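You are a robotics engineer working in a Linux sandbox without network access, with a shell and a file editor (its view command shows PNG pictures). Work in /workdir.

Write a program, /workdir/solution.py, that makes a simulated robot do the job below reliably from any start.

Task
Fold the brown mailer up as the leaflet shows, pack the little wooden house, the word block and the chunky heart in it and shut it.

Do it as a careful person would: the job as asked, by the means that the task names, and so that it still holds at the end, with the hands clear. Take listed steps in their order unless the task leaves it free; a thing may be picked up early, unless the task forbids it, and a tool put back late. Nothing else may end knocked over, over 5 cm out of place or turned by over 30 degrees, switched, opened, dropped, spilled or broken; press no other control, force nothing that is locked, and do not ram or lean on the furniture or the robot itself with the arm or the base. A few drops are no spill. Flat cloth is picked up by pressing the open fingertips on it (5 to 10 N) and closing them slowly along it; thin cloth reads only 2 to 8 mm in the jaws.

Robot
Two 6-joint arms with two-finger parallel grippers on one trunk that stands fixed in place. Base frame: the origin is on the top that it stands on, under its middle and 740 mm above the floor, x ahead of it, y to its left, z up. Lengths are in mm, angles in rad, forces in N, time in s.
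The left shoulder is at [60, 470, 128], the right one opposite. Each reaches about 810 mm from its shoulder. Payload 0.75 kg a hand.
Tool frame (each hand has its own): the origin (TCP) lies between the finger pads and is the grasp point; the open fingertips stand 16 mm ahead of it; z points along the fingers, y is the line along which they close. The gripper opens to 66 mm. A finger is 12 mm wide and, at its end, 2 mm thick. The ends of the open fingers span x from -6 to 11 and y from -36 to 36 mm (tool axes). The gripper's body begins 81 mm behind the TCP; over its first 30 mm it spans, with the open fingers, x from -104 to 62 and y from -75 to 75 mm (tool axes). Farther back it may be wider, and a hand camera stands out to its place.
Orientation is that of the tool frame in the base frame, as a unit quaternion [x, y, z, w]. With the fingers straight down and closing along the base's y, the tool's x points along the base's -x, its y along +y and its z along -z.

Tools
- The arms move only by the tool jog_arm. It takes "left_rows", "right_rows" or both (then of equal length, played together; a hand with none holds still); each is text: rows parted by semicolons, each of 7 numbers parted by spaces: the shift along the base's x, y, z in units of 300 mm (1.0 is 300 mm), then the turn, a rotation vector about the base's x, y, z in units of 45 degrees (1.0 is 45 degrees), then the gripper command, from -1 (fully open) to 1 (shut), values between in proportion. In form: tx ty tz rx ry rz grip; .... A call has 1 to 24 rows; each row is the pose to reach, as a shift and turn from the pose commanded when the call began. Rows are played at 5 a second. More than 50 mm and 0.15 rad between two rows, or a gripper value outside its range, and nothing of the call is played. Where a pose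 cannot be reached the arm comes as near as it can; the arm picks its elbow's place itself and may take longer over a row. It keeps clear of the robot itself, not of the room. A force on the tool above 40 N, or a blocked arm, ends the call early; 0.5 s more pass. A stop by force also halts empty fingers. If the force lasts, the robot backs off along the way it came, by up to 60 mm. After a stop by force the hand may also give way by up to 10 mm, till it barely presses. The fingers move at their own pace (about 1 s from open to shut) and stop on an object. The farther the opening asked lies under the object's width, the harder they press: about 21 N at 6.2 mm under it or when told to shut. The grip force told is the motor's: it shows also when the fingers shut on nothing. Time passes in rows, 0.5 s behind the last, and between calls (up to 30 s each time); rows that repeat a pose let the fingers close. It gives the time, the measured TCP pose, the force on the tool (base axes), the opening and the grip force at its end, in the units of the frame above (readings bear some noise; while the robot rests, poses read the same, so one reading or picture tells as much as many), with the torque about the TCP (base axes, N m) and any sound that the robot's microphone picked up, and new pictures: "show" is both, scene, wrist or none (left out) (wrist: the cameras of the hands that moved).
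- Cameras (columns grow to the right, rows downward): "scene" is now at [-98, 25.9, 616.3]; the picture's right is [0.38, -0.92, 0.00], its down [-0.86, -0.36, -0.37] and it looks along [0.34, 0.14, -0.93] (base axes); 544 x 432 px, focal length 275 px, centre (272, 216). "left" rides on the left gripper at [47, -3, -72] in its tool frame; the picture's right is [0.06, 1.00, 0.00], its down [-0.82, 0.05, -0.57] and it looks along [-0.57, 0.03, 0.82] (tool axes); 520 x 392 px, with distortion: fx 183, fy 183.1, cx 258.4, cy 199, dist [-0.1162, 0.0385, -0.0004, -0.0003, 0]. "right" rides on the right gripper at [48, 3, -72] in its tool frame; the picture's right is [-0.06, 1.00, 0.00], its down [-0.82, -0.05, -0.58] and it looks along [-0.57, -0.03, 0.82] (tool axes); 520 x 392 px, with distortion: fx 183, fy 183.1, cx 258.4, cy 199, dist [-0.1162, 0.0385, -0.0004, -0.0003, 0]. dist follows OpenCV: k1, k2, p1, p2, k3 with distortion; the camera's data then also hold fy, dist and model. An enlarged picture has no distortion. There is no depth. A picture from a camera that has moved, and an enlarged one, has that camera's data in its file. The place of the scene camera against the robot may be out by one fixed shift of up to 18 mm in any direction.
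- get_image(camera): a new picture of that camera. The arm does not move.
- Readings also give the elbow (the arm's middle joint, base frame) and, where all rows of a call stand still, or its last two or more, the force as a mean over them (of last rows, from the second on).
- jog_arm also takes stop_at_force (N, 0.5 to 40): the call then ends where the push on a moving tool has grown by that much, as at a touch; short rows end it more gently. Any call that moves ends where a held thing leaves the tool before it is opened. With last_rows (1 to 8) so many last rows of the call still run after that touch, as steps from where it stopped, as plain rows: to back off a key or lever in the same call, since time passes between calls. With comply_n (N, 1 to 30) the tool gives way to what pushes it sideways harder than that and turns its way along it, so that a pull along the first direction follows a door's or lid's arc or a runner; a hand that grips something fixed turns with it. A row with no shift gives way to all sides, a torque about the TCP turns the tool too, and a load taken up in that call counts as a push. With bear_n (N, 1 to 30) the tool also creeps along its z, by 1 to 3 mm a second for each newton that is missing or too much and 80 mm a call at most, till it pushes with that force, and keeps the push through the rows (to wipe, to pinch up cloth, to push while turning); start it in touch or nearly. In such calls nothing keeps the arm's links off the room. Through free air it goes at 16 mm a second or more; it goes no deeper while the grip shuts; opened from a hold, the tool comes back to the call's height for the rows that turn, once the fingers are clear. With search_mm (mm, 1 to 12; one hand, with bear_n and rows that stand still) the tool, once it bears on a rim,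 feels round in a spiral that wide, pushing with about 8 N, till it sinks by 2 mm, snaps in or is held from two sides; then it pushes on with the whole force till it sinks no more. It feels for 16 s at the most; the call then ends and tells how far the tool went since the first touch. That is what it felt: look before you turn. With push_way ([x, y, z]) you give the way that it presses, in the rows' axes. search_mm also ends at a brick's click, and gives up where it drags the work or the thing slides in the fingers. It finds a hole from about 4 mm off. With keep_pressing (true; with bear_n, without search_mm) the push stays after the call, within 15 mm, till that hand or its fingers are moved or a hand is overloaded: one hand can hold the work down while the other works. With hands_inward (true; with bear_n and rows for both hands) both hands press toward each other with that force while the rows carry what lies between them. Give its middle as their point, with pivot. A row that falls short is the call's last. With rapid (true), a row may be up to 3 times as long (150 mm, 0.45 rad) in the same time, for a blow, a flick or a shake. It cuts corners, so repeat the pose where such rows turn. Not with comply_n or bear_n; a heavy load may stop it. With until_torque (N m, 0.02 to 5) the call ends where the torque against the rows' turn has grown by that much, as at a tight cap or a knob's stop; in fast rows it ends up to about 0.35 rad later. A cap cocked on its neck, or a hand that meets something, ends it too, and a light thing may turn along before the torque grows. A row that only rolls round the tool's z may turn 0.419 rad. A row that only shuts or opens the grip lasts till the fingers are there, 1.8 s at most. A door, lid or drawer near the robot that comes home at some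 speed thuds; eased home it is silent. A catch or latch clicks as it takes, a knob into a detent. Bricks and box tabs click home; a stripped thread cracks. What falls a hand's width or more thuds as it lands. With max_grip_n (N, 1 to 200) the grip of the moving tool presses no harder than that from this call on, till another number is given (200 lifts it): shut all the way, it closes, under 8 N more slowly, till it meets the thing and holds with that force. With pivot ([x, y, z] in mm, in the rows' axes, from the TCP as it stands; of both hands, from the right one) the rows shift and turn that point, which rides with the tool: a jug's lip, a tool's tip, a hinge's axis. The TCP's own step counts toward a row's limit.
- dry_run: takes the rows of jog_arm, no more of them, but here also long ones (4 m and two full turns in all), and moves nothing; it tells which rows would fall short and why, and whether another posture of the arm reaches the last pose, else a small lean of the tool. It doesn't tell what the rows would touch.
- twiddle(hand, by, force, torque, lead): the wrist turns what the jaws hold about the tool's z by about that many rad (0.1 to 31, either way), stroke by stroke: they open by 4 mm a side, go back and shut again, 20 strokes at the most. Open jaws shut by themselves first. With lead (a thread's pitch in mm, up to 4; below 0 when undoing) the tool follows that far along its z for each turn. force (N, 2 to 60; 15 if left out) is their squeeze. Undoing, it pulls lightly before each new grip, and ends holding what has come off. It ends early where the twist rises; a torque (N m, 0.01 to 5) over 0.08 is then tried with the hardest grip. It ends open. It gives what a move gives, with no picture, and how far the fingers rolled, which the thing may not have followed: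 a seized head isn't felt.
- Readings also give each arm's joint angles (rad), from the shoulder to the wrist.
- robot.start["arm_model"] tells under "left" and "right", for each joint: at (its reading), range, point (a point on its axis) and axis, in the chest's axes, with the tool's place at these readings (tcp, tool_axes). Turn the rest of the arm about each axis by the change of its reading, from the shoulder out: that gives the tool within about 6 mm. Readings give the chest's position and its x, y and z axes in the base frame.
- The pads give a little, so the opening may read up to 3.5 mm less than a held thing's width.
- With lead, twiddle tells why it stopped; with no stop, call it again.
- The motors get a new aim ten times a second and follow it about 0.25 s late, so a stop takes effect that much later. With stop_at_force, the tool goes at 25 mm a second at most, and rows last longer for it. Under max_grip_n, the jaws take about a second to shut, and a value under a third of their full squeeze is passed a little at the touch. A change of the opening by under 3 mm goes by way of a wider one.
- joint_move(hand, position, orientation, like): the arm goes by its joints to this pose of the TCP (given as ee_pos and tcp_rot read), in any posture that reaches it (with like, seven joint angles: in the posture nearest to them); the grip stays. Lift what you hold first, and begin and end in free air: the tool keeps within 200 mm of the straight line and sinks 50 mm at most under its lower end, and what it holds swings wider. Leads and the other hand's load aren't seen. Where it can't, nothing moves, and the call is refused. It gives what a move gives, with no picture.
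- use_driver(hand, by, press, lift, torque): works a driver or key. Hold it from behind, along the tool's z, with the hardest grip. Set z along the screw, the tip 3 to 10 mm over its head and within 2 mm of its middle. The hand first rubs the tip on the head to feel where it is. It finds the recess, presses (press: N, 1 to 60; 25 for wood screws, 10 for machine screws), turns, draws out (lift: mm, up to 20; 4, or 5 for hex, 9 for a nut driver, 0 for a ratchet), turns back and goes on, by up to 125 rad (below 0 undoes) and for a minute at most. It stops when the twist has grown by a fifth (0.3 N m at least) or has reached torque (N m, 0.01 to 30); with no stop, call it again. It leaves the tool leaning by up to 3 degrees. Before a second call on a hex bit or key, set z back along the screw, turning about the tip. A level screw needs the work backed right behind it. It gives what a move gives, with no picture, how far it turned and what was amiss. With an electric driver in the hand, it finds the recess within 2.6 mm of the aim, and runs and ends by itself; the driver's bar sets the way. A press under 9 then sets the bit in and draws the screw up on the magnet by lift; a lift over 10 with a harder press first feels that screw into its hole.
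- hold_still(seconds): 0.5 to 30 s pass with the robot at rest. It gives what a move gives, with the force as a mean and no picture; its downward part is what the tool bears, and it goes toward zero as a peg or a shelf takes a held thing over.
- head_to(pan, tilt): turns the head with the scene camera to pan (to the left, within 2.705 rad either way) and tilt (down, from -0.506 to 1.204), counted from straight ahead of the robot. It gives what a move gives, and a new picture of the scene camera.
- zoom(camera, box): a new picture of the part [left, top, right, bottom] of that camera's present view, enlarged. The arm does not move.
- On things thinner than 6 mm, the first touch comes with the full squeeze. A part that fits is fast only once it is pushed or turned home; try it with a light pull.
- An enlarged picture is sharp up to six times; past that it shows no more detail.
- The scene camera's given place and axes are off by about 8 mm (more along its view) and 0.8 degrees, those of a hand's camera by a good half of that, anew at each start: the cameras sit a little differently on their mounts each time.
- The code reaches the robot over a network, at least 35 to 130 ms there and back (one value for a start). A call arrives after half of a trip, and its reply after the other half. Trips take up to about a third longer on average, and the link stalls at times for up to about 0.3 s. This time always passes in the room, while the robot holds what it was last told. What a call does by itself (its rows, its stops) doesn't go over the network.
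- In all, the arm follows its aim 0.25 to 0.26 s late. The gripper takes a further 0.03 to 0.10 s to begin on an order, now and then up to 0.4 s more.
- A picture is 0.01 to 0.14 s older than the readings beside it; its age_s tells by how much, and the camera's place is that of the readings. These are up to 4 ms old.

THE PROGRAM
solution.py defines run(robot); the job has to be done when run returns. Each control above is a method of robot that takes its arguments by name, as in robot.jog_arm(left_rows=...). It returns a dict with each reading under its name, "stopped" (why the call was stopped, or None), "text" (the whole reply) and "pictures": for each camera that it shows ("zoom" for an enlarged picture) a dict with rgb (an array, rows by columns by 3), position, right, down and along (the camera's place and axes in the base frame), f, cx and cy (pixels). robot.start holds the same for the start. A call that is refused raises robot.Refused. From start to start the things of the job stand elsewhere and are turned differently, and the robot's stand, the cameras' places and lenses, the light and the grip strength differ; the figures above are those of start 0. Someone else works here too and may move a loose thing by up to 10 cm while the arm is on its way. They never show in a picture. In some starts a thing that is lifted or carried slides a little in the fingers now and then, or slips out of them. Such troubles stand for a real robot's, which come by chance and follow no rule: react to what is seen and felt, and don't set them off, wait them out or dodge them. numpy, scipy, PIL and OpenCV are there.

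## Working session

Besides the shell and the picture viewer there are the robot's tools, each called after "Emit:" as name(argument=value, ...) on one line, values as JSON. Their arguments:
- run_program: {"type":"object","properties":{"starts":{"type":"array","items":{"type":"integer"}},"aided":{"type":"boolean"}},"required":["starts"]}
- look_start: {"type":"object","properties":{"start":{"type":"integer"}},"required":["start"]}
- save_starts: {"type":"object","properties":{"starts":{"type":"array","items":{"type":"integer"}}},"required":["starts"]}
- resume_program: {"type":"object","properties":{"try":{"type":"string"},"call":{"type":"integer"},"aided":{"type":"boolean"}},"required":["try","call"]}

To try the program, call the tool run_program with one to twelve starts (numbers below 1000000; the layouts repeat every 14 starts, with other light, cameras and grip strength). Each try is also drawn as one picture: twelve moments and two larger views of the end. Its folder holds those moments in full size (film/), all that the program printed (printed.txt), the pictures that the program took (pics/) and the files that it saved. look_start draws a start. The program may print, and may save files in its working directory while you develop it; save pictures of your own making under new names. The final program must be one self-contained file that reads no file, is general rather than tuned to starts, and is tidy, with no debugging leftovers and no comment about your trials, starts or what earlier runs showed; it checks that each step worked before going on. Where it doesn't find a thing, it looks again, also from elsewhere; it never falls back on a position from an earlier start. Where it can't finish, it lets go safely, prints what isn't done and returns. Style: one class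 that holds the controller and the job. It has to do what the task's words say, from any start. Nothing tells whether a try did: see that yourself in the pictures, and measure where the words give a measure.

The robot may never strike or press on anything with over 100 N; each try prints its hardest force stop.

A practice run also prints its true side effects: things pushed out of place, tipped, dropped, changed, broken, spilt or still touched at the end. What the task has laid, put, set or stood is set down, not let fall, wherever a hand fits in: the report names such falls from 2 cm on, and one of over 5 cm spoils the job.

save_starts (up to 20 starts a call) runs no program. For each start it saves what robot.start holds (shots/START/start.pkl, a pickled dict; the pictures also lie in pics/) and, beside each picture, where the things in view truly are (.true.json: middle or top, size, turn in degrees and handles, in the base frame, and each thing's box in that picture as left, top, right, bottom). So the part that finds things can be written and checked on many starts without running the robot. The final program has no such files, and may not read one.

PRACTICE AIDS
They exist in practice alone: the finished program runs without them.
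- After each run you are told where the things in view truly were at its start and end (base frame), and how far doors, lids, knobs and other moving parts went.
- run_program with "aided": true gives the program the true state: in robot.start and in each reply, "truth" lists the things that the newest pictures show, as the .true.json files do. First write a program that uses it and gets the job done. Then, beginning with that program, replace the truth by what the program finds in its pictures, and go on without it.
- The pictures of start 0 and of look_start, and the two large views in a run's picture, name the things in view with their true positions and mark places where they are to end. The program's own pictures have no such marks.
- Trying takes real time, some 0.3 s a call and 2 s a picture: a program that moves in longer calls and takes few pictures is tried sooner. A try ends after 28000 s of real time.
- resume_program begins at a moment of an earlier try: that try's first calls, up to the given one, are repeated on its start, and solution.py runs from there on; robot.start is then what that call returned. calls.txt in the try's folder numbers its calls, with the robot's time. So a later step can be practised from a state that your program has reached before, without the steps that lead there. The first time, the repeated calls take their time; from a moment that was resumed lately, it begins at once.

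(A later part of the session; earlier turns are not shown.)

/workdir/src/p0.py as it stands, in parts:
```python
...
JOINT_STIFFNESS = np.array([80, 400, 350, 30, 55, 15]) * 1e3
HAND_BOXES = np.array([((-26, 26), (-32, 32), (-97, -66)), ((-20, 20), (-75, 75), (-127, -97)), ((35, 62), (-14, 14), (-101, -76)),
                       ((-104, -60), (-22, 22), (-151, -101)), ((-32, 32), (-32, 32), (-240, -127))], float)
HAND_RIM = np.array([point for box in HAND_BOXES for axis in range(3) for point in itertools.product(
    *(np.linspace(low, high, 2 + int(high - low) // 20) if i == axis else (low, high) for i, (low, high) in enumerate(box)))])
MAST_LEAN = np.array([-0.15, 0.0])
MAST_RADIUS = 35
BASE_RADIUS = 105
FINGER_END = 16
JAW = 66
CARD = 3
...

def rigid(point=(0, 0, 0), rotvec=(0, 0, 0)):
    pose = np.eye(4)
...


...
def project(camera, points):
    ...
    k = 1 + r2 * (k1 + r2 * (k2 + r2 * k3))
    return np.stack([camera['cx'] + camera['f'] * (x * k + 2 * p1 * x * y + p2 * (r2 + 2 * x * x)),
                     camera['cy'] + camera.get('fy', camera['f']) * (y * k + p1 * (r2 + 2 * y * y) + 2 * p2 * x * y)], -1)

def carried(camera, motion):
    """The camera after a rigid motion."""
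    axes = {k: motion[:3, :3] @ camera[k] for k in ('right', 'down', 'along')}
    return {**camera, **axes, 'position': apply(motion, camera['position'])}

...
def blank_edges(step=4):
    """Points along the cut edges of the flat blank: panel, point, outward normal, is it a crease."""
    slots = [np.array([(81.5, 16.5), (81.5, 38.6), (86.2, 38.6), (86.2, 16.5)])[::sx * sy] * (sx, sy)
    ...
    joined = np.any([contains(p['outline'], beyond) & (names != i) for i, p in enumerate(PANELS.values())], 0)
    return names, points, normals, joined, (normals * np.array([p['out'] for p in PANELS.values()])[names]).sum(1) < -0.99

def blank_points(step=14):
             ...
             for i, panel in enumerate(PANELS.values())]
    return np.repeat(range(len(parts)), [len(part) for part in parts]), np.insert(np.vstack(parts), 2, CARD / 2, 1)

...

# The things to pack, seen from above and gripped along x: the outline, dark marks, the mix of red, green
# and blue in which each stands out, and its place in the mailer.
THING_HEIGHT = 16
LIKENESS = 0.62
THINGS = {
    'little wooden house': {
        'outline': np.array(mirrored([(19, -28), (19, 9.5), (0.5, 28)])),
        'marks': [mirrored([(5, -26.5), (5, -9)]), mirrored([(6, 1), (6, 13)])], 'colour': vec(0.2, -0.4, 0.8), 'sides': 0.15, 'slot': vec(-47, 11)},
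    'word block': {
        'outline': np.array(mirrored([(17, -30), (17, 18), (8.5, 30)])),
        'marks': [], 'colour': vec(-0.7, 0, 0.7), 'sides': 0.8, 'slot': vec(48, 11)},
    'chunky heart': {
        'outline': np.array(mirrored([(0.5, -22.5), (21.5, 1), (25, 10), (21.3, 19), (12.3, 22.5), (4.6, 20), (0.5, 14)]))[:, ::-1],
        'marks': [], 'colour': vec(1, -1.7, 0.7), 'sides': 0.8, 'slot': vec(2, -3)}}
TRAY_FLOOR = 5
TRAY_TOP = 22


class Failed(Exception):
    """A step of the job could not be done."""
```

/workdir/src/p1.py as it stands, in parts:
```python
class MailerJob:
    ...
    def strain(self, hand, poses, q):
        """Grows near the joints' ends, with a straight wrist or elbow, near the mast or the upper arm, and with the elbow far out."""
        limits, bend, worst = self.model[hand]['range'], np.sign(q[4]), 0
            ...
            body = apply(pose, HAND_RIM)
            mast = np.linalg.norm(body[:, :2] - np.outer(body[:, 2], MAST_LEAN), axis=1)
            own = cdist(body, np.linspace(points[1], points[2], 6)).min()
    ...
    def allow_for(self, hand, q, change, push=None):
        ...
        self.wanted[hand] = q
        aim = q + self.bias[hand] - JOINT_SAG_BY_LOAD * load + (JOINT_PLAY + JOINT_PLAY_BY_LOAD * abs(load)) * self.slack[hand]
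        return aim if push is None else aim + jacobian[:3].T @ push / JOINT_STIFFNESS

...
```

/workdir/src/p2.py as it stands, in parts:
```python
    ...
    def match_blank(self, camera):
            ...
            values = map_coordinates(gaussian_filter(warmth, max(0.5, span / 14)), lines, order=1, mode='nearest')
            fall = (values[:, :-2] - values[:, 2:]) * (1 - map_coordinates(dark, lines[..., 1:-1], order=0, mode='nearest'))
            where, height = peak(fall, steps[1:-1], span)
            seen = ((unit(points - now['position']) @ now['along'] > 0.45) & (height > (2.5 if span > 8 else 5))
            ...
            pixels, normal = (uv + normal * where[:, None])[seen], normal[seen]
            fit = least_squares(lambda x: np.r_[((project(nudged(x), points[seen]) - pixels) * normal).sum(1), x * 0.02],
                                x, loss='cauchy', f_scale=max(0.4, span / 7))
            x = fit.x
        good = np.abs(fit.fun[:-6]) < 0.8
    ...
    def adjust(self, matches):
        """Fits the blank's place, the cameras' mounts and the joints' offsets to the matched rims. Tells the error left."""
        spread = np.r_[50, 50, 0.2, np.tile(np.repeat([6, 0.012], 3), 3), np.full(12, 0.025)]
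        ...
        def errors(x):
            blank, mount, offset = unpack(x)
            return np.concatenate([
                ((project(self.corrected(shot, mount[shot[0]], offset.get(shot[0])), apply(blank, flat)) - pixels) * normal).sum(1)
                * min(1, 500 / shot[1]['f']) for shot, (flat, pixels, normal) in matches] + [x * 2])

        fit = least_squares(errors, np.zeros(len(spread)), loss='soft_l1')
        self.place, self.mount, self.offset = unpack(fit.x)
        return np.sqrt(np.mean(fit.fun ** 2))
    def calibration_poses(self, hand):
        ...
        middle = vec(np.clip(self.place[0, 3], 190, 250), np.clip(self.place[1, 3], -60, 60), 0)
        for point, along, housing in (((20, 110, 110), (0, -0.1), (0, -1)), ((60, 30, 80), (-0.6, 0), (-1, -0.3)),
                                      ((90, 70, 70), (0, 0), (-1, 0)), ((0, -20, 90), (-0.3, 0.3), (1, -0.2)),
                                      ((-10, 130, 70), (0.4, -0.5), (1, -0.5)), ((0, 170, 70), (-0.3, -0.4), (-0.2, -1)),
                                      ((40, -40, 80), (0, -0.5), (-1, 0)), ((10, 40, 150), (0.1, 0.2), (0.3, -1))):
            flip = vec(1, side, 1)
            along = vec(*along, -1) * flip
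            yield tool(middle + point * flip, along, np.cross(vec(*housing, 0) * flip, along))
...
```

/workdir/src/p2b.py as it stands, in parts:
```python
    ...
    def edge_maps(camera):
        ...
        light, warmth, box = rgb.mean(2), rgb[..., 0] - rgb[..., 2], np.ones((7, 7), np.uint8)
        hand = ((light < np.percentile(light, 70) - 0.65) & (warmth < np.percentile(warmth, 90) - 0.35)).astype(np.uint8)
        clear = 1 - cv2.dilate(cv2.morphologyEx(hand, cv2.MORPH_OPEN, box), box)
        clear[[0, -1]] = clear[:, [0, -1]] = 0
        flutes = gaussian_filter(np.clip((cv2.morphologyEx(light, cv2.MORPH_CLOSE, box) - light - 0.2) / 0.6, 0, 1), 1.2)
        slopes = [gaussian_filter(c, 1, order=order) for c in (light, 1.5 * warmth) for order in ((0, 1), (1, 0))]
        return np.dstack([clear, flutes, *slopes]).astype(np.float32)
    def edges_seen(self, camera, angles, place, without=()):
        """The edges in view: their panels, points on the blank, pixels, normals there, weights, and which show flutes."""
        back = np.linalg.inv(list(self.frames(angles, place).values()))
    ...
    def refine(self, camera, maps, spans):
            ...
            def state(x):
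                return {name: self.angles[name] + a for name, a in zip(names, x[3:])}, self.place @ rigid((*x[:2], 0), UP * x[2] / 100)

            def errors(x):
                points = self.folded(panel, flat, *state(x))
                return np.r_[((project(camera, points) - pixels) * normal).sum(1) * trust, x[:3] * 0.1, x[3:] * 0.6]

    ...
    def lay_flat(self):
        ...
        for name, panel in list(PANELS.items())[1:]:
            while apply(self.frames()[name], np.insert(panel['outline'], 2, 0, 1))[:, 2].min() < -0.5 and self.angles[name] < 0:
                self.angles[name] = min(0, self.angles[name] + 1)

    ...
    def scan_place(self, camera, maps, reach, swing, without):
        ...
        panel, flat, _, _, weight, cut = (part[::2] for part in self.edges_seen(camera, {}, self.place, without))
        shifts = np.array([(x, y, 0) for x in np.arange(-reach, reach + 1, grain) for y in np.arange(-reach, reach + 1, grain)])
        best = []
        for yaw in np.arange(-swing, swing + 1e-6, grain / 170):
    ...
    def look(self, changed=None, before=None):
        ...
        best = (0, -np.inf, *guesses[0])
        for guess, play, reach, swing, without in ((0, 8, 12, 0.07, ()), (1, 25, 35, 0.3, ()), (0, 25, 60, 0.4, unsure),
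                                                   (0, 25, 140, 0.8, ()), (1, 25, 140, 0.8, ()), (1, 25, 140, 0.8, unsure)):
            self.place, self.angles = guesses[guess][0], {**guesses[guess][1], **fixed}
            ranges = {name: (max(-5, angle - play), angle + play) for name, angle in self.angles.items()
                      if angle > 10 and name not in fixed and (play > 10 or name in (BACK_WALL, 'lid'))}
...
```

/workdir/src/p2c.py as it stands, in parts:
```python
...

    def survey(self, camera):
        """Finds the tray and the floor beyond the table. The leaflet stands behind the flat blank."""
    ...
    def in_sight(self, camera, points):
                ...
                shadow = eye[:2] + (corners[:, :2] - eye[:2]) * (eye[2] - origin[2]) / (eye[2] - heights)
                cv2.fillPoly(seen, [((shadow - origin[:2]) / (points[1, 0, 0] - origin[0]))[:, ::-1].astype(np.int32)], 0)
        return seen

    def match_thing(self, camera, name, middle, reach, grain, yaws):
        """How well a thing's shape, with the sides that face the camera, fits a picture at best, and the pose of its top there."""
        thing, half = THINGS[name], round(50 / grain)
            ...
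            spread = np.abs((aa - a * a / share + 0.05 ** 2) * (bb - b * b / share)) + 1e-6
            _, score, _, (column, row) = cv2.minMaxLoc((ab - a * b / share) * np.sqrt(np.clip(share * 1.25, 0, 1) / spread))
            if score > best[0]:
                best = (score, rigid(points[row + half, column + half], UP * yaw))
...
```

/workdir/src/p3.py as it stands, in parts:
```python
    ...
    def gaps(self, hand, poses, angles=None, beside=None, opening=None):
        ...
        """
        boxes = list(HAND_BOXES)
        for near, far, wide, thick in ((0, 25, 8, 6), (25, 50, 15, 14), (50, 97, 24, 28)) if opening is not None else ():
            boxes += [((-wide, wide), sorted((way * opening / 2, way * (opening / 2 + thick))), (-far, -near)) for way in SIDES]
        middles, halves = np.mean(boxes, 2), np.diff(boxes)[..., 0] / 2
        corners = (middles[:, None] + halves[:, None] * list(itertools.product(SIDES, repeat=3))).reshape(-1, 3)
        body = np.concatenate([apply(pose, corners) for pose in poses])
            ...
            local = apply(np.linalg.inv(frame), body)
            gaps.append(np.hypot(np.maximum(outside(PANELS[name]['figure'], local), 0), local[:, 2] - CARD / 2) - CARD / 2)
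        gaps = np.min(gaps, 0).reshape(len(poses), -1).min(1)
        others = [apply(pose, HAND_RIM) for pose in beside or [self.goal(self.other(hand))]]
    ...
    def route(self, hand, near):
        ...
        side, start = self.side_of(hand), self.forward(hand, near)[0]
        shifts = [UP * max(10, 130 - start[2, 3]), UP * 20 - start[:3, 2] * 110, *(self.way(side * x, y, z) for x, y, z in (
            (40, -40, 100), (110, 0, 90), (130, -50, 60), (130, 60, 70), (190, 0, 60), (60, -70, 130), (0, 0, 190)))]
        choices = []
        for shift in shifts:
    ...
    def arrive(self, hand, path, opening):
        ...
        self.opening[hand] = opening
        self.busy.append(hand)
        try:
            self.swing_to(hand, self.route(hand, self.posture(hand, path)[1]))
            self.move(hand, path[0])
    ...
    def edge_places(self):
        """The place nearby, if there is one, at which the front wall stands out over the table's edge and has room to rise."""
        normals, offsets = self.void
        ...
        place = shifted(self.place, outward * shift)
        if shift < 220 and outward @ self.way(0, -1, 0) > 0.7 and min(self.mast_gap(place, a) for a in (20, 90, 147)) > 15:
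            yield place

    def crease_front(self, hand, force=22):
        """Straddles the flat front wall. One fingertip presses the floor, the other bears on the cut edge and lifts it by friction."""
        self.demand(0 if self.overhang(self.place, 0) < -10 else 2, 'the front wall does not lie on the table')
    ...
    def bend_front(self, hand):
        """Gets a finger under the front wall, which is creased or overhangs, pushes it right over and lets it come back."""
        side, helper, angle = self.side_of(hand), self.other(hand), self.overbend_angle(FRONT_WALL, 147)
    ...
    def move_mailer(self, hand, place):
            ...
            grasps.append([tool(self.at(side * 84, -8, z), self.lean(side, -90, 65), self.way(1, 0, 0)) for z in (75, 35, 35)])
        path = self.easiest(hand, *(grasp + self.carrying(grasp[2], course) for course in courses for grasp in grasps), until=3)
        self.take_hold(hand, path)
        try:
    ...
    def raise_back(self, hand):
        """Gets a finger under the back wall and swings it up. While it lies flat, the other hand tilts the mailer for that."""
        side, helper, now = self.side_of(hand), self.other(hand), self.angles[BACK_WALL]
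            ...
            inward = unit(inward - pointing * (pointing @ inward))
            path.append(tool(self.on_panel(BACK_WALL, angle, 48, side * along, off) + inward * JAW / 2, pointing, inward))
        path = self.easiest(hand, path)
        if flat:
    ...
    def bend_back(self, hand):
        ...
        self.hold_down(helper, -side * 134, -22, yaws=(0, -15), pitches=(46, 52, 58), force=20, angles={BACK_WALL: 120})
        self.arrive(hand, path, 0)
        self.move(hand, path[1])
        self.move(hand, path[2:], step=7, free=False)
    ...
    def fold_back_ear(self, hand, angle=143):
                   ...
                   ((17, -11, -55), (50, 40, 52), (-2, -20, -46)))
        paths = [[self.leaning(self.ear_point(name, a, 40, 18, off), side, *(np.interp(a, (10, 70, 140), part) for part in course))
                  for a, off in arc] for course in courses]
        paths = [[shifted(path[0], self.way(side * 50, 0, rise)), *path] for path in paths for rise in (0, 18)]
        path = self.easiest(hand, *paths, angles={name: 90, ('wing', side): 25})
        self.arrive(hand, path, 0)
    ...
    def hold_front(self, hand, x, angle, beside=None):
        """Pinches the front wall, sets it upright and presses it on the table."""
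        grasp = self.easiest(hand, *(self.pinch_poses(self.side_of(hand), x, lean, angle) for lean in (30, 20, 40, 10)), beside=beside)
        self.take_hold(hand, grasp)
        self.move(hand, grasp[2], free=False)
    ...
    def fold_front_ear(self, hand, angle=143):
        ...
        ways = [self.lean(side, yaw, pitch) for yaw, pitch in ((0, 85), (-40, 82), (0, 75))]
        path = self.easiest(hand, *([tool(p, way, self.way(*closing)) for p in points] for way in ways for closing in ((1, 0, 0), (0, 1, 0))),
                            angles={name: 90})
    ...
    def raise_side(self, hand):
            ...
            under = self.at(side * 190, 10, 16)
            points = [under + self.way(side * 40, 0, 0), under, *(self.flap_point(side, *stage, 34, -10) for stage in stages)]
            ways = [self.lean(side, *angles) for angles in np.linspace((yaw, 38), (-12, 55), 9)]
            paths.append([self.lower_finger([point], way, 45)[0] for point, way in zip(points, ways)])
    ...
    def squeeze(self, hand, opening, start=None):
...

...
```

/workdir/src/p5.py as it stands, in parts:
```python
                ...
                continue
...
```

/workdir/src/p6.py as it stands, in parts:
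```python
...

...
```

```bash
cd /workdir && cat > e_.py <<'E'
from ed import sub,cut
# docstrings
sub('p1.py','''"""Grows near the joints' ends, with a straight wrist or elbow, near the mast or the upper arm, and with the elbow far out."""''',
 '''"""Grows near the joints' ends, the mast or the upper arm, with a straight joint and with the elbow far out."""''')
sub('p2.py','''"""Fits the blank's place, the cameras' mounts and the joints' offsets to the matched rims. Tells the error left."""''',
 '''"""Fits the blank's place, the cameras' mounts and the joints' offsets to the rims. Tells the error left."""''')
sub('p2b.py','''"""The edges in view: their panels, points on the blank, pixels, normals there, weights, and which show flutes."""''',
 '''"""The edges in view: their panels, points on the blank, pixels, normals, weights, and which show flutes."""''')
sub('p2c.py','''"""How well a thing's shape, with the sides that face the camera, fits a picture at best, and the pose of its top there."""''',
 '''"""How well a thing's top and visible sides fit a picture at best, and the pose of its top there."""''')
sub('p3.py','''"""The place nearby, if there is one, at which the front wall stands out over the table's edge and has room to rise."""''',
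 '''"""The place nearby, if any, at which the front wall stands out over the table's edge and has room to rise."""''')
sub('p3.py','''"""Straddles the flat front wall. One fingertip presses the floor, the other bears on the cut edge and lifts it by friction."""''',
 '''"""Straddles the flat front wall. One fingertip presses the floor, the other lifts the cut edge by friction."""''')
sub('p3.py','''"""Gets a finger under the front wall, which is creased or overhangs, pushes it right over and lets it come back."""''',
 '''"""Gets a finger under the front wall, which is creased or overhangs, and pushes it right over."""''')
sub('p3.py','''"""Gets a finger under the back wall and swings it up. While it lies flat, the other hand tilts the mailer for that."""''',
 '''"""Gets a finger under the back wall and swings it up. If it lies flat, the other hand tilts the mailer."""''')
sub('p5.py','''"""Ways for the hand to go above a thing, on to it and with it to its slot. Also the thing's pose in the hand."""''',
 '''"""Ways for the hand to go above a thing, on to it and with it to its slot, and the thing's pose in the hand."""''')
sub('p5.py','''"""Carries a thing to the mailer's side, sees how it sits in the fingers and where the mailer is, and lowers it in."""''',
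 '''"""Carries a thing to the mailer's side, sees how it sits and where the mailer is, and lowers it in."""''')
sub('p5.py','''"""What is left of the packing. Things in the mailer have to leave room for the rest, and for the lid's flaps."""''',
 '''"""What is left of the packing. Things in the mailer must leave room for the rest and for the lid's flaps."""''')
sub('p6.py','''"""What is left of the box, in the leaflet's order: the step, the hands for its tries, and how far it may bend creases."""''',
 '''"""What is left of the box, in the leaflet's order: each step, the hands for its tries and what it may bend."""''')
sub('p6.py','''"""The first of the hands for which a step is easy, or else the one for which it is least hard, and how hard it is."""''',
 '''"""The first hand for which a step is easy, or else the one for which it is least hard, and how hard it is."""''')
sub('p6.py','''"""What to do for a step: the step itself with one of the hands, or first a move to a place where it is easier."""''',
 '''"""What to do for a step: the step itself with one of the hands, or first a move to an easier place."""''')

cut('p0.py','HAND_BOXES =','MAST_LEAN','''HAND_BOXES = np.array([((-26, 26), (-32, 32), (-97, -66)), ((-20, 20), (-75, 75), (-127, -97)),
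                       ((35, 62), (-14, 14), (-101, -76)), ((-104, -60), (-22, 22), (-151, -101)),
                       ((-32, 32), (-32, 32), (-240, -127))], float)
HAND_RIM = np.array([point for box in HAND_BOXES for axis in range(3) for point in itertools.product(
    *(np.linspace(low, high, 2 + int(high - low) // 20) if i == axis else (low, high)
      for i, (low, high) in enumerate(box)))])
''')
cut('p0.py',"    return np.stack([camera['cx']",'\n\n\ndef carried','''    x, y = x * k + 2 * p1 * x * y + p2 * (r2 + 2 * x * x), y * k + p1 * (r2 + 2 * y * y) + 2 * p2 * x * y
    return np.stack([camera['cx'] + camera['f'] * x, camera['cy'] + camera.get('fy', camera['f']) * y], -1)''')
sub('p0.py',"    return names, points, normals, joined, (normals * np.array([p['out'] for p in PANELS.values()])[names]).sum(1) < -0.99",
"""    crease = (normals * np.array([p['out'] for p in PANELS.values()])[names]).sum(1) < -0.99
    return names, points, normals, joined, crease""")
sub('p0.py','"""Points along the cut edges of the flat blank: panel, point, outward normal, is it a crease."""','"""Points on the panels\' edges: panel, point, outward normal, is another panel beyond, is it their own crease."""')
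cut('p0.py',"THINGS = {","TRAY_FLOOR",'''THINGS = {
    'little wooden house': {
        'outline': np.array(mirrored([(19, -28), (19, 9.5), (0.5, 28)])),
        'marks': [mirrored([(5, -26.5), (5, -9)]), mirrored([(6, 1), (6, 13)])],
        'colour': vec(0.2, -0.4, 0.8), 'sides': 0.15, 'slot': vec(-47, 11)},
    'word block': {
        'outline': np.array(mirrored([(17, -30), (17, 18), (8.5, 30)])),
        'marks': [],
        'colour': vec(-0.7, 0, 0.7), 'sides': 0.8, 'slot': vec(48, 11)},
    'chunky heart': {
        'outline': np.fliplr(mirrored([(0.5, -22.5), (21.5, 1), (25, 10), (21.3, 19), (12.3, 22.5), (4.6, 20),
                                       (0.5, 14)])),
        'marks': [],
        'colour': vec(1, -1.7, 0.7), 'sides': 0.8, 'slot': vec(2, -3)}}
''')
sub('p0.py',"""# The things to pack, seen from above and gripped along x: the outline, dark marks, the mix of red, green
# and blue in which each stands out, and its place in the mailer.""","""# The things to pack, seen from above and gripped along x: the outline, dark marks, the mix of red, green
# and blue in which each stands out, how bright its sides are in that mix, and its place in the mailer.""")
sub('p1.py',"""        aim = q + self.bias[hand] - JOINT_SAG_BY_LOAD * load + (JOINT_PLAY + JOINT_PLAY_BY_LOAD * abs(load)) * self.slack[hand]
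""","""        play = JOINT_PLAY + JOINT_PLAY_BY_LOAD * abs(load)
        aim = q + self.bias[hand] - JOINT_SAG_BY_LOAD * load + play * self.slack[hand]
""")
sub('p2.py',"""        self.busy.append(hand)
        self.swing_to(hand, min((self.posture(hand, [pose]) for pose in poses), key=lambda choice: max(choice[0], 0.8))[1])
""","""        _, q = min((self.posture(hand, [pose]) for pose in poses), key=lambda choice: max(choice[0], 0.8))
        self.busy.append(hand)
        self.swing_to(hand, q)
""")
sub('p2.py',"""            fall = (values[:, :-2] - values[:, 2:]) * (1 - map_coordinates(dark, lines[..., 1:-1], order=0, mode='nearest'))
""","""            hidden = map_coordinates(dark, lines[..., 1:-1], order=0, mode='nearest')
            fall = (values[:, :-2] - values[:, 2:]) * (1 - hidden)
""")
sub('p2.py',"""            fit = least_squares(lambda x: np.r_[((project(nudged(x), points[seen]) - pixels) * normal).sum(1), x * 0.02],
                                x, loss='cauchy', f_scale=max(0.4, span / 7))
""","""            fit = least_squares(lambda x: np.r_[misses(nudged(x), points[seen], pixels, normal), x * 0.02],
                                x, loss='cauchy', f_scale=max(0.4, span / 7))
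""")
cut('p2.py',"            return np.concatenate([\n","\n        fit = least_squares(errors, np.zeros(len","""            parts = [misses(self.corrected(shot, mount[shot[0]], offset.get(shot[0])), apply(blank, flat), *edges)
                     * min(1, 500 / shot[1]['f']) for shot, (flat, *edges) in matches]
            return np.concatenate([*parts, x * 2])
""")
sub('p0.py','def carried(','''def misses(camera, points, pixels, normals):
    """By how many pixels some points miss the edges on which they should be seen."""
    return ((project(camera, points) - pixels) * normals).sum(1)


def carried(''')
cut('p2.py',"        for point, along, housing in (((20","            flip = vec(1","""        for point, along, housing in (
                ((20, 110, 110), (0, -0.1), (0, -1)), ((60, 30, 80), (-0.6, 0), (-1, -0.3)),
                ((90, 70, 70), (0, 0), (-1, 0)), ((0, -20, 90), (-0.3, 0.3), (1, -0.2)),
                ((-10, 130, 70), (0.4, -0.5), (1, -0.5)), ((0, 170, 70), (-0.3, -0.4), (-0.2, -1)),
                ((40, -40, 80), (0, -0.5), (-1, 0)), ((10, 40, 150), (0.1, 0.2), (0.3, -1))):
""")
cut('p2b.py',"        hand = ((light <","        clear[[0","""        hand = (light < np.percentile(light, 70) - 0.65) & (warmth < np.percentile(warmth, 90) - 0.35)
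        clear = 1 - cv2.dilate(cv2.morphologyEx(hand.astype(np.uint8), cv2.MORPH_OPEN, box), box)
""")
sub('p2b.py',"""        flutes = gaussian_filter(np.clip((cv2.morphologyEx(light, cv2.MORPH_CLOSE, box) - light - 0.2) / 0.6, 0, 1), 1.2)
""","""        hollows = cv2.morphologyEx(light, cv2.MORPH_CLOSE, box) - light
        flutes = gaussian_filter(np.clip((hollows - 0.2) / 0.6, 0, 1), 1.2)
""")
sub('p2b.py',"""                return {name: self.angles[name] + a for name, a in zip(names, x[3:])}, self.place @ rigid((*x[:2], 0), UP * x[2] / 100)
""","""                return ({name: self.angles[name] + a for name, a in zip(names, x[3:])},
                        self.place @ rigid((*x[:2], 0), UP * x[2] / 100))
""")
sub('p2b.py',"np.r_[((project(camera, points) - pixels) * normal).sum(1) * trust,","np.r_[misses(camera, points, pixels, normal) * trust,")
sub('p2b.py',"""            while apply(self.frames()[name], np.insert(panel['outline'], 2, 0, 1))[:, 2].min() < -0.5 and self.angles[name] < 0:
""","""            while apply(self.frames()[name], level(panel['outline']))[:, 2].min() < -0.5 and self.angles[name] < 0:
""")
sub('p0.py','def rigid(','''def level(outline, height=0):
    """An outline's points in space."""
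    return np.insert(outline, 2, height, 1)


def rigid(''')
sub('p2b.py',"""        shifts = np.array([(x, y, 0) for x in np.arange(-reach, reach + 1, grain) for y in np.arange(-reach, reach + 1, grain)])
""","""        shifts = level(list(itertools.product(np.arange(-reach, reach + 1, grain), repeat=2)))
""")
sub('p2b.py',"""        for guess, play, reach, swing, without in ((0, 8, 12, 0.07, ()), (1, 25, 35, 0.3, ()), (0, 25, 60, 0.4, unsure),
                                                   (0, 25, 140, 0.8, ()), (1, 25, 140, 0.8, ()), (1, 25, 140, 0.8, unsure)):
""","""        for guess, play, reach, swing, without in (
                (0, 8, 12, 0.07, ()), (1, 25, 35, 0.3, ()), (0, 25, 60, 0.4, unsure),
                (0, 25, 140, 0.8, ()), (1, 25, 140, 0.8, ()), (1, 25, 140, 0.8, unsure)):
""")
sub('p2c.py',"""                cv2.fillPoly(seen, [((shadow - origin[:2]) / (points[1, 0, 0] - origin[0]))[:, ::-1].astype(np.int32)], 0)
""","""                cells = (shadow - origin[:2]) / (points[1, 0, 0] - origin[0])
                cv2.fillPoly(seen, [cells[:, ::-1].astype(np.int32)], 0)
""")
sub('p2c.py',"""            _, score, _, (column, row) = cv2.minMaxLoc((ab - a * b / share) * np.sqrt(np.clip(share * 1.25, 0, 1) / spread))
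""","""            likeness = (ab - a * b / share) * np.sqrt(np.clip(share * 1.25, 0, 1) / spread)
            _, score, _, (column, row) = cv2.minMaxLoc(likeness)
""")
cut('p3.py',"        boxes = list(HAND_BOXES)\n","        middles, halves","""        boxes = list(HAND_BOXES)
        if opening is not None:
            boxes += [((-wide, wide), sorted((way * opening / 2, way * (opening / 2 + thick))), (-far, -near))
                      for near, far, wide, thick in FINGER_PARTS for way in SIDES]
""")
sub('p0.py','FINGER_END = 16\n','FINGER_PARTS = ((0, 25, 8, 6), (25, 50, 15, 14), (50, 97, 24, 28))\nFINGER_END = 16\n')
sub('p3.py',"""            gaps.append(np.hypot(np.maximum(outside(PANELS[name]['figure'], local), 0), local[:, 2] - CARD / 2) - CARD / 2)
""","""            aside = np.maximum(outside(PANELS[name]['figure'], local), 0)
            gaps.append(np.hypot(aside, local[:, 2] - CARD / 2) - CARD / 2)
""")
cut('p3.py',"        shifts = [UP * max(10","        choices = []","""        shifts = [UP * max(10, 130 - start[2, 3]), UP * 20 - start[:3, 2] * 110]
        shifts += [self.way(side * x, y, z) for x, y, z in (
            (40, -40, 100), (110, 0, 90), (130, -50, 60), (130, 60, 70), (190, 0, 60), (60, -70, 130), (0, 0, 190))]
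""")
sub('p3.py',"""        if shift < 220 and outward @ self.way(0, -1, 0) > 0.7 and min(self.mast_gap(place, a) for a in (20, 90, 147)) > 15:
""","""        gap = min(self.mast_gap(place, angle) for angle in (20, 90, 147))
        if shift < 220 and outward @ self.way(0, -1, 0) > 0.7 and gap > 15:
""")
sub('p3.py',"""        path = self.easiest(hand, *(grasp + self.carrying(grasp[2], course) for course in courses for grasp in grasps), until=3)
""","""        paths = [grasp + self.carrying(grasp[2], course) for course in courses for grasp in grasps]
        path = self.easiest(hand, *paths, until=3)
""")
sub('p3.py',"""            path.append(tool(self.on_panel(BACK_WALL, angle, 48, side * along, off) + inward * JAW / 2, pointing, inward))
""","""            point = self.on_panel(BACK_WALL, angle, 48, side * along, off)
            path.append(tool(point + inward * JAW / 2, pointing, inward))
""")
cut('p3.py',"        paths = [[self.leaning(self.ear_point","        paths = [[shifted(path[0], self.way(side * 50","""        paths = [[self.leaning(self.ear_point(name, a, 40, 18, off), side,
                               *(np.interp(a, (10, 70, 140), part) for part in course))
                  for a, off in arc] for course in courses]
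""")
sub('p3.py',"""        grasp = self.easiest(hand, *(self.pinch_poses(self.side_of(hand), x, lean, angle) for lean in (30, 20, 40, 10)), beside=beside)
""","""        grasps = [self.pinch_poses(self.side_of(hand), x, lean, angle) for lean in (30, 20, 40, 10)]
        grasp = self.easiest(hand, *grasps, beside=beside)
""")
cut('p3.py',"        path = self.easiest(hand, *([tool(p, way, self.way(*closing))","        self.arrive(hand, path, 0)\n        self.move(hand, path[1:], step=6","""        paths = [[tool(point, way, self.way(*closing)) for point in points]
                 for way in ways for closing in ((1, 0, 0), (0, 1, 0))]
        path = self.easiest(hand, *paths, angles={name: 90})
""")
sub('p3.py',"""            points = [under + self.way(side * 40, 0, 0), under, *(self.flap_point(side, *stage, 34, -10) for stage in stages)]
""","""            points = [under + self.way(side * 40, 0, 0), under]
            points += [self.flap_point(side, *stage, 34, -10) for stage in stages]
""")
sub('p3.py',"""        with contextlib.suppress(Failed):
            self.follow({hand: [self.command(hand, opening=width) for width in np.linspace(start or self.opening[hand], opening, 20)]})
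""","""        widths = np.linspace(start or self.opening[hand], opening, 20)
        with contextlib.suppress(Failed):
            self.follow({hand: [self.command(hand, opening=width) for width in widths]})
""")
cut('p4.py',"        path = self.easiest(hand, *([tool(tip - inward","        self.hold_side(helper)\n        self.arrive(hand, path, openings[0])","""        points = [tip - inward * opening / 2 for tip, opening in zip(tips, openings)]
        path = self.easiest(hand, *([tool(point, way, inward) for point in points] for way in ways), angles={name: 90})
""")
cut('p4.py',"        paths = [[self.touching(","        path = self.easiest(hand, *paths, angles=[{'lid'","""        ways = (self.lean(side, 0, 62), self.lean(side, 10, 70), self.lean(side, -10, 50))
        paths = [[self.touching(point, inward, way, np.cross(inward, way) if across else inward)
                  for inward, point in (frame[:3, 2:].T for frame in frames)]
                 for way in ways for across in (True, False)]
""")
cut('p4.py',"        stages = [*((a, tuck, 32, 44)","        shapes = [{'lid'","""        stages = [(a, tuck, 32, 44) for a in np.linspace(lid, max(lid, 34), 4)]
        stages += [(38, 85, 34, 45), (42, 100, 35, 45), (47, 113, 35, 45), (54, 114, 35, 45), (61, 112, 35, 45),
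                   (68, 108, 30, 45), (74, 102, 21, 45), (80, 92, 11, 45)]
""")
sub('p4.py',"""                way = unit(np.cross(self.way(1, 0, 0), front - rear)) * math.cos(lean) - self.way(side, 0, 0) * math.sin(lean)
""","""                square = unit(np.cross(self.way(1, 0, 0), front - rear))
                way = square * math.cos(lean) - self.way(side, 0, 0) * math.sin(lean)
""")
sub('p5.py',"""                if (np.abs(outlines[name][:, 0]).max() > 75 or outlines[name][:, 1].min() < -42) and self.tries['pack', name] < 4:
""","""                x, y = outlines[name].T
                if (np.abs(x).max() > 75 or y.min() < -42) and self.tries['pack', name] < 4:
""")
sub('p6.py',"""        if angles[FRONT_WALL] <= 12 and not self.creased and (self.tries['bend_front'] > 1 or not list(self.edge_places())):
""","""        flat = angles[FRONT_WALL] <= 12 and not self.creased
        if flat and (self.tries['bend_front'] > 1 or not list(self.edge_places())):
""")
sub('p6.py',"""        return double.hardest + sum(0.25 for *what, where in self.mishaps if what == [step.__name__, hand] and self.apart(where, place) < 25)
""","""        mishaps = [where for *what, where in self.mishaps if what == [step.__name__, hand]]
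        return double.hardest + sum(0.25 for where in mishaps if self.apart(where, place) < 25)
""")
cut('p6.py',"        stages = {'find the mailer'","        for done, stage","""        """Goes through the job. Where a stage cannot be done, the hands let go and what is left is told."""
        stages = {'find the mailer': self.calibrate,
                  'find the tray': self.survey,
                  'fold the box': lambda: self.work_through(self.box_steps),
                  'pack the things': self.pack_things,
                  'shut the lid': lambda: self.work_through(self.lid_steps)}
""")
sub('p2c.py',"    def survey(self, camera):","    def survey(self):")
E
python3 e_.py && sed -i "s/np.insert(\([A-Za-z_]*\(\[[a-z']*\]\)*\), 2, 0, 1)/level(\1)/g; s/np.insert(np.vstack(parts), 2, CARD \/ 2, 1)/level(np.vstack(parts), CARD \/ 2)/" src/p[0-6]*.py && grep -n "np.insert\|level(" src/p*.py | cut -c1-150; grep -n "survey" *.py src/*.py | grep -v "^solution" | cut -c1-200
```

```text
e_.py:214:                  'find the tray': self.survey,
e_.py:219:sub('p2c.py',"    def survey(self, camera):","    def survey(self):")
t.py:12:        j.place=place; j.survey(cams['wide']); t=th[k]; r=[]
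src/p2c.py:4:    def survey(self, camera):
src/p6.py:144:        stages = {'find the mailer': self.calibrate, 'find the tray': lambda: self.survey(self.corrected(('scene', self.view, self.view))),  File "/workdir/e_.py", line 212
    cut('p6.py',"        stages = {'find the mailer'","        for done, stage","""        """Goes through the job. Where a stage cannot be done, the hands let go and what is left is told."""
                                                                                ^^^^^^^^^^^^^^^^^^
SyntaxError: invalid syntax. Perhaps you forgot a comma?
```

```bash
cd /workdir && python3 - <<'E'
s=open('e_.py').read()
s=s.replace('''"        for done, stage","""        """Goes through the job. Where a stage cannot be done, the hands let go and what is left is told."""
''','''"        for done, stage","""        \\"\\"\\"Goes through the job. Where a stage cannot be done, the hands let go and what is left is told.\\"\\"\\"
''')
s+='''sub('p2c.py',"""        grain = 4
        rgb, points = self.from_above(camera, (150, 0), 560, grain)""","""        grain, camera = 4, self.corrected(('scene', self.view, self.view))
        rgb, points = self.from_above(camera, (150, 0), 560, grain)""")
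'''
open('e_.py','w').write(s)
E
python3 e_.py && sed -i "s/np.insert(\([A-Za-z_]*\(\[[a-z']*\]\)*\), 2, 0, 1)/level(\1)/g; s/np.insert(np.vstack(parts), 2, CARD \/ 2, 1)/level(np.vstack(parts), CARD \/ 2)/" src/p[0-6]*.py && grep -n "np.insert\|level(" src/p*.py | cut -c1-150; cat kin.py | head -40
```

```text
src/p0.py:55:def level(outline, height=0):
src/p0.py:57:    return np.insert(outline, 2, height, 1)
src/p0.py:241:    return np.repeat(range(len(parts)), [len(part) for part in parts]), level(np.vstack(parts), CARD / 2)
src/p1.py:240:                hand=hand, position=target[:3, 3].tolist(), like=np.insert(aim, 2, 0).tolist(),
src/p2.py:32:        corners = level(PANELS['floor']['outline'])
src/p2b.py:91:            while apply(self.frames()[name], level(panel['outline']))[:, 2].min() < -0.5 and self.angles[name] < 0:
src/p2b.py:147:        shifts = level(list(itertools.product(np.arange(-reach, reach + 1, grain), repeat=2)))
src/p2c.py:42:            corners = apply(frame, level(PANELS[name]['outline']))
src/p3.py:300:        support = [(0, 70, 0), *level(PANELS['floor']['outline']) * (0.5 if passing else 1)]
src/p5.py:27:        return apply(np.linalg.inv(self.place) @ pose, level(THINGS[name]['outline']))[:, :2]
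"""Offline reach / clearance tester: runs the whole job without the robot. kin.py LAYOUT..."""
import pickle, json, sys, numpy as np, solution as S
from solution import *
class R:
    start=pickle.load(open('/workdir/shots/2/start.pkl','rb'))
    class Refused(Exception): pass
EDGE={0:322,1:374,2:372,3:274,4:369,5:382,6:326,7:277,8:277,9:378,10:-78,11:336,12:278,13:282}
class K(MailerJob):
    loud=False
    def __init__(s,lay=2):
        s.q=None; super().__init__(R); s.q=1
        d=json.load(open(f'/workdir/shots/{lay}/pics/000_scene.true.json')); d=d if isinstance(d,list) else d['things']; T={t['name']:t for t in d}
        m=T['brown mailer']; s.place=rigid((*m['centre'][:2],0),UP*np.radians(m['yaw']))
        s.things={k:rigid((*T[k]['centre'][:2],21),UP*np.radians(T[k]['yaw']+(0 if k[0]=='l' else 90))) for k in THINGS}
        s.tray_middle=s.things['little wooden house'][:3,3].copy(); a=unit(s.things['word block'][:2,3]-s.things['chunky heart'][:2,3]); b=a[::-1]*(1,-1)
        s.tray=convex([s.tray_middle[:2]+a*130*i+b*75*k for i in SIDES for k in SIDES]); e=EDGE[lay]
        s.void=convex([(e,-2000),(e,2000),(np.sign(e)*2000,0)]); s.leaflet=np.linalg.inv(s.place@rigid((0,280,0))); s.told=set()
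        for h in HANDS: s.park(h)
    def joints(s,h): return s.wanted[h] if s.q else super().joints(h)
    def check_stop(s,h): pass
    def play(s,aims,**k):
        s.reply={**s.reply,"stopped":None}
        for h,p in aims.items(): s.aim[h]=p[-1][:6]; s.opening[h]=p[-1][6]
    def swing_to(s,h,q): s.aim[h]=s.wanted[h]=q; s.check(h)
    def send(s,h,q): pass
    def check(s,h):
        l=s.model[h]['range']; q=s.wanted[h]
        if s.robot and np.minimum(q-l[:,0],l[:,1]-q).min()<0.05: print(f' !limit {h[0]}',np.degrees(q).round().astype(int).tolist(),end='')
    def move(s,h,*a,**k): super().move(h,*a,**k); s.check(h)
    def dwell(s,*a): s.latched.add(s.locking)
    def force(s,h): return np.zeros(3)
    def look(s,*a):
        pass
    def width(s,h): return 60 if s.angles[FRONT_WALL]<13 else getattr(s,"w",0)
    def hand_shot(s,h): pass
    def corrected(s,c): pass
    def find_things(s): return dict(s.things)
    def locate(s,c,n,*a,held=False): return (0,np.eye(4)) if held else (1,s.things[n])
    def pack(s,n,p,slot): s.w=2*THINGS[n]['outline'][:,0].max(); super().pack(n,p,slot); s.things[n]=s.place@rigid((*slot,19))
    def rehearse(s,*a): s.count=getattr(s,'count',0)+1; return super().rehearse(*a)
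```

```bash
cd /workdir && cat > wrap.py <<'E'
"""Wraps long lines inside brackets, with visual indent; checks that the AST stays."""
import ast,io,tokenize,sys
for f in 'p0 p1 p2 p2b p2c p3 p4 p5 p6'.split():
    path=f'src/{f}.py'; head='' if f in('p0','p1') else 'class A:\n'
    src=head+open(path).read(); tree=ast.dump(ast.parse(src)); skip=set()
    while True:
        lines=src.split('\n'); n=next((i+1 for i,l in enumerate(lines) if len(l)>120 and l not in skip),None)
        if not n: break
        line=lines[n-1]; stack=[]; cands=[]; prev=None
        for t in tokenize.generate_tokens(io.StringIO(src).readline):
            if t.start[0]==n and stack and prev.end[0]==n and t.type not in(tokenize.NL,tokenize.NEWLINE):
                kind=0 if t.string=='for' else 1 if prev.string==',' else 2 if t.string in('if','and','or') else None
                ind=stack[-1]
                if kind is not None and t.start[1]<=121 and ind+len(line)-t.start[1]<=120: cands.append((len(stack),kind,t.start[1] if kind==0 else -t.start[1],t.start[1],ind))
            if t.type==tokenize.OP and t.string in '([{': stack.append(t.end[1])
            if t.type==tokenize.OP and t.string in ')]}': stack.pop()
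            prev=t
        if not cands: skip.add(line); print('LEFT',f,n,line); continue
        *_,col,ind=min(cands)
        lines[n-1:n]=[line[:col].rstrip(),' '*ind+line[col:]]; print(*lines[n-1:n+1],sep='\n'); src='\n'.join(lines)
    assert ast.dump(ast.parse(src))==tree
    open(path,'w').write(src[len(head):])
E
python3 wrap.py
```

```text
LID_PRINT = np.any([(np.abs(LID_POINT[:, :2] - (0, y)) < size).all(1) for y, size in ((146, (55, 7)), (179, (35, 6)))],
                   0)
        rates = np.array([self.forward(hand, q[:6])[1] @ change
                          for q in np.linspace(start, end, 2 + int(largest / 0.3))])
            rows += [{hand: starts[hand] + (ends[hand] - starts[hand]) * (i + 1) / count for hand in commands}
                     for i in range(count)]
            inner, outer = (change(shape, np.ones((13, 13), np.uint8)).astype(np.float32)
                            for change in (cv2.erode, cv2.dilate))
        values = [cv2.remap(part, lines[..., 0], lines[..., 1], cv2.INTER_LINEAR)
                  for part in (maps[..., :2], maps[..., 2:])]
        held = {name: 89.5
                for side in self.latched for name in (*flap(side, 0, 0), ('ear', side, FRONT), ('ear', side, BACK))}
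        layers = np.array([(np.minimum(cv2.dilate(layer, np.ones((size, size))), 1) - 0.3) * (maps[..., 0] > 0.9)
                           for layer in layers])
        options = [[pose @ turn(UP, half) for pose in path]
                   for path in paths for half in (0, np.pi)[:1 + either_finger]]
        paths = [[tool(self.at(x, y, z), way, closing) for z in (CARD + 8, 0)]
                 for way in ways for closing in (UP, np.cross(UP, way))]
            poses = [turn(self.way(-1, 0, 0), tilt, self.at(along, -52, 2)) @ grasp
                     for tilt in np.radians(range(-2, 27, 2))]
            spare = np.r_[self.room(place(x)) - (22 if passing else 33, 5, 10, 25),
                          outside(self.void, apply(place(x), support)).min() - 5,
        ways = [(self.way(x * lean, y * lean, -1), self.way(y, x, 0))
                for lean in (0, 0.4, -0.4) for x, y in ((1, 0), (0, 1))]
            grasps.append([tool(self.at(side * 84, -8, z), self.lean(side, -90, 65), self.way(1, 0, 0))
                           for z in (75, 35, 35)])
        self.hold_down(helper, 0, 4, yaws=(-90, -100, -70), pitches=(70, 74), force=17, angles={BACK_WALL: 94},
                       beside=path)
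            arc = [tool(self.on_panel(BACK_WALL, a, 45, -side * 52),
                        self.lean(side, yaw, np.interp(a, (70, 130), (27, 55))), UP)
        grasps = [self.pinch_poses(-side, -side * x, lean, 91)
                  for x, lean in ((30, 30), (30, 20), (30, 10), (15, 8), (40, -8))]
        poses = [tool((lower + upper) / 2, np.cross(upper - lower, self.way(0, side, 0)), upper - lower)
                 for lower, upper in pairs]
        paths = [[tool(self.at(side * 77, -8, 68), self.lean(side, yaw, pitch), UP)]
                 for yaw, pitch in ((-30, 48), (0, 48), (20, 48), (-45, 48))]
            poses = [self.frames({'lid': a, 'tuck': b})['tuck'] @ grasp
                     for a, b in np.linspace((lid, now), (lean - 0.6 * lid, angle), 9)]
        openings = [max(0, (tip - frame[:3, 3]) @ inward + np.interp(a, (100, 130), (5, 0)))
                    for tip, (a, _, _) in zip(tips, arc)]
        pairs = [(apply(frames['tuck'], (-side * 35, 210.8 + ahead, 0)),
                  apply(frames['lid'], (-side * 35, 210.8 - behind, 0)))
        paths = [[tool(self.at(side * x, y, z), self.way(0, lean, -1), self.way(1, 0, 0)) for x, z in points]
                 for lean in (0.3, 0.45, 0.15)]
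        outlines = {name: self.footprint(name, pose)
                    for name, pose in poses.items() if self.ground(pose[:3, 3]) == CARD}
```

```bash
cd /workdir && cat > e_.py <<'E'
from ed import sub,cut
cut('p0.py',"LID_PRINT =","\n# The things","""LID_PRINT = np.any([(np.abs(LID_POINT[:, :2] - (0, y)) < size).all(1)
                    for y, size in ((146, (55, 7)), (179, (35, 6)))], 0)
""")
sub('p2b.py',"""        held = {name: 89.5
                for side in self.latched for name""","""        held = {name: 89.5 for side in self.latched
                for name""")
sub('p3.py',"""        self.hold_down(helper, 0, 4, yaws=(-90, -100, -70), pitches=(70, 74), force=17, angles={BACK_WALL: 94},
                       beside=path)""","""        self.hold_down(helper, 0, 4, yaws=(-90, -100, -70), pitches=(70, 74), force=17,
                       angles={BACK_WALL: 94}, beside=path)""")
sub('p6.py',"""            except (Failed, self.robot.Refused) as reason:
                self.withdraw()
                print(f'Stopped, as {reason}. Not done:""","""            except (Failed, self.robot.Refused, ValueError, cv2.error) as reason:
                self.withdraw()
                print(f'Stopped: {reason}. Not done:""")
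E
python3 e_.py && cat > fin.sh <<'E'
#!/bin/bash
cd /workdir; cat src/p0.py src/p1.py src/p2.py src/p2b.py src/p2c.py src/p3.py src/p4.py src/p5.py src/p6.py > solution.py; printf '\n\ndef run(robot):\n    MailerJob(robot).run()\n' >> solution.py; python3 -c "import solution"; awk 'length>120' solution.py; wc -l solution.py
E
chmod +x fin.sh && ./mk.sh && (python3 kin.py 2 10 > k2.txt 2>&1 &  python3 kin.py 1 8 > k1.txt 2>&1; wait); cut -c1-250 k1.txt k2.txt; python3 trk.py 070_start57 | cut -c1-150; python3 - <<'E'
import ast,re
src=''.join(open(f'/workdir/src/{f}.py').read() for f in 'p0 p1 p2 p2b p2c p3 p4 p5 p6'.split())
t=ast.parse(src)
names=[n.name for n in ast.walk(t) if isinstance(n,ast.FunctionDef)]+[x.id for n in t.body if isinstance(n,ast.Assign) for x in ast.walk(n.targets[0]) if isinstance(x,ast.Name)]
print('unused',[n for n in names if len(re.findall(r'\b'+n+r'\b',src))<2])
for f in ast.walk(t):
    if isinstance(f,ast.FunctionDef):
        st={x.id for x in ast.walk(f) if isinstance(x,ast.Name) and isinstance(x.ctx,ast.Store)}|{a.arg for a in f.args.args}
        ld={x.id for x in ast.walk(f) if isinstance(x,ast.Name) and isinstance(x.ctx,ast.Load)}
        if st-ld-{'_'}: print(f.name,st-ld-{'_'})
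E
```

```text
1 : (4x bend_front) dr->(299,-113,86) <route bend_front:r r 5> mr->(215,-20,-90) [fold_back_ear:l l 0.4/4 p10b1e-f] [fold_back_ear:r r 0.4/4 p10b1e+f]
8 : (4x bend_front) dr->(221,-74,67) mr->(215,-20,-170) mr->(202,-63,-91) [fold_back_ear:l l 0.5/4 p10b1e-f] [fold_back_ear:r r 0.5/4 p10b1e+f] mr->(202,-20,-90)
2 : (4x bend_front) dr->(295,-42,91) [bend_front:r l 0.4/5 p0b1hand] mr->(214,-33,-91) [fold_back_ear:l l 0.4/4 p10b1e-f] [fold_back_ear:r r 0.4/4 p10b1e+f]
10 : (4x crease_front) dl->(131,155,-86) (5x raise_back) ml->(163,12,-43) (5x raise_back) (9x bend_back) ml->(215,42,-88) [fold_back_ear:r r 0.5/4 p10b1e+f] [fold_back_ear:l l 0.4/4 p10b1e-f]
57 93 lid=0/-0.0 tuck=0/None w=1,7 0.93 2s [0. 0.] 0 w-=7 | w-=0
unused ['__init__']
```

```bash
cd /workdir && ./fin.sh && sed -n 268,285p solution.py && tail -28 solution.py && rm -rf src_bak_071 && cp -r src src_bak_071 && cp solution.py final_071.py
```

```text
2102 solution.py
        'marks': [],
        'colour': vec(1, -1.7, 0.7), 'sides': 0.8, 'slot': vec(2, -3)}}
TRAY_FLOOR = 5
TRAY_TOP = 22


class Failed(Exception):
    """A step of the job could not be done."""


class MailerJob:
    """The controller of the two arms, what they know of the mailer, and the job."""

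    def __init__(self, robot):
        self.robot = robot
        self.reply = robot.start
        self.model = {h: self.read_model(robot.start['arm_model'][h]) for h in HANDS}
        self.offset = {h: np.zeros(6) for h in HANDS}
            if action[0] == step:
                self.tries[key] += 1
                moves = 0
            else:
                moves, changed = moves + 1, {FRONT_WALL: 112} if self.angles[FRONT_WALL] > 60 else {}
            self.look(changed, before)
            self.highest |= self.angles

    def run(self):
        """Goes through the job. Where a stage cannot be done, the hands let go and what is left is told."""
        stages = {'find the mailer': self.calibrate,
                  'find the tray': self.survey,
                  'fold the box': lambda: self.work_through(self.box_steps),
                  'pack the things': self.pack_things,
                  'shut the lid': lambda: self.work_through(self.lid_steps)}
        for done, stage in enumerate(stages.values()):
            try:
                stage()
            except (Failed, self.robot.Refused, ValueError, cv2.error) as reason:
                self.withdraw()
                print(f'Stopped: {reason}. Not done: {", ".join(list(stages)[done:])}.')
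                return
        doubt = '' if len(self.latched) == len(SIDES) else ' Not sure to be done: a side wall was not heard to latch.'
        print('The mailer is folded, packed and shut.' + doubt)


def run(robot):
    MailerJob(robot).run()
```

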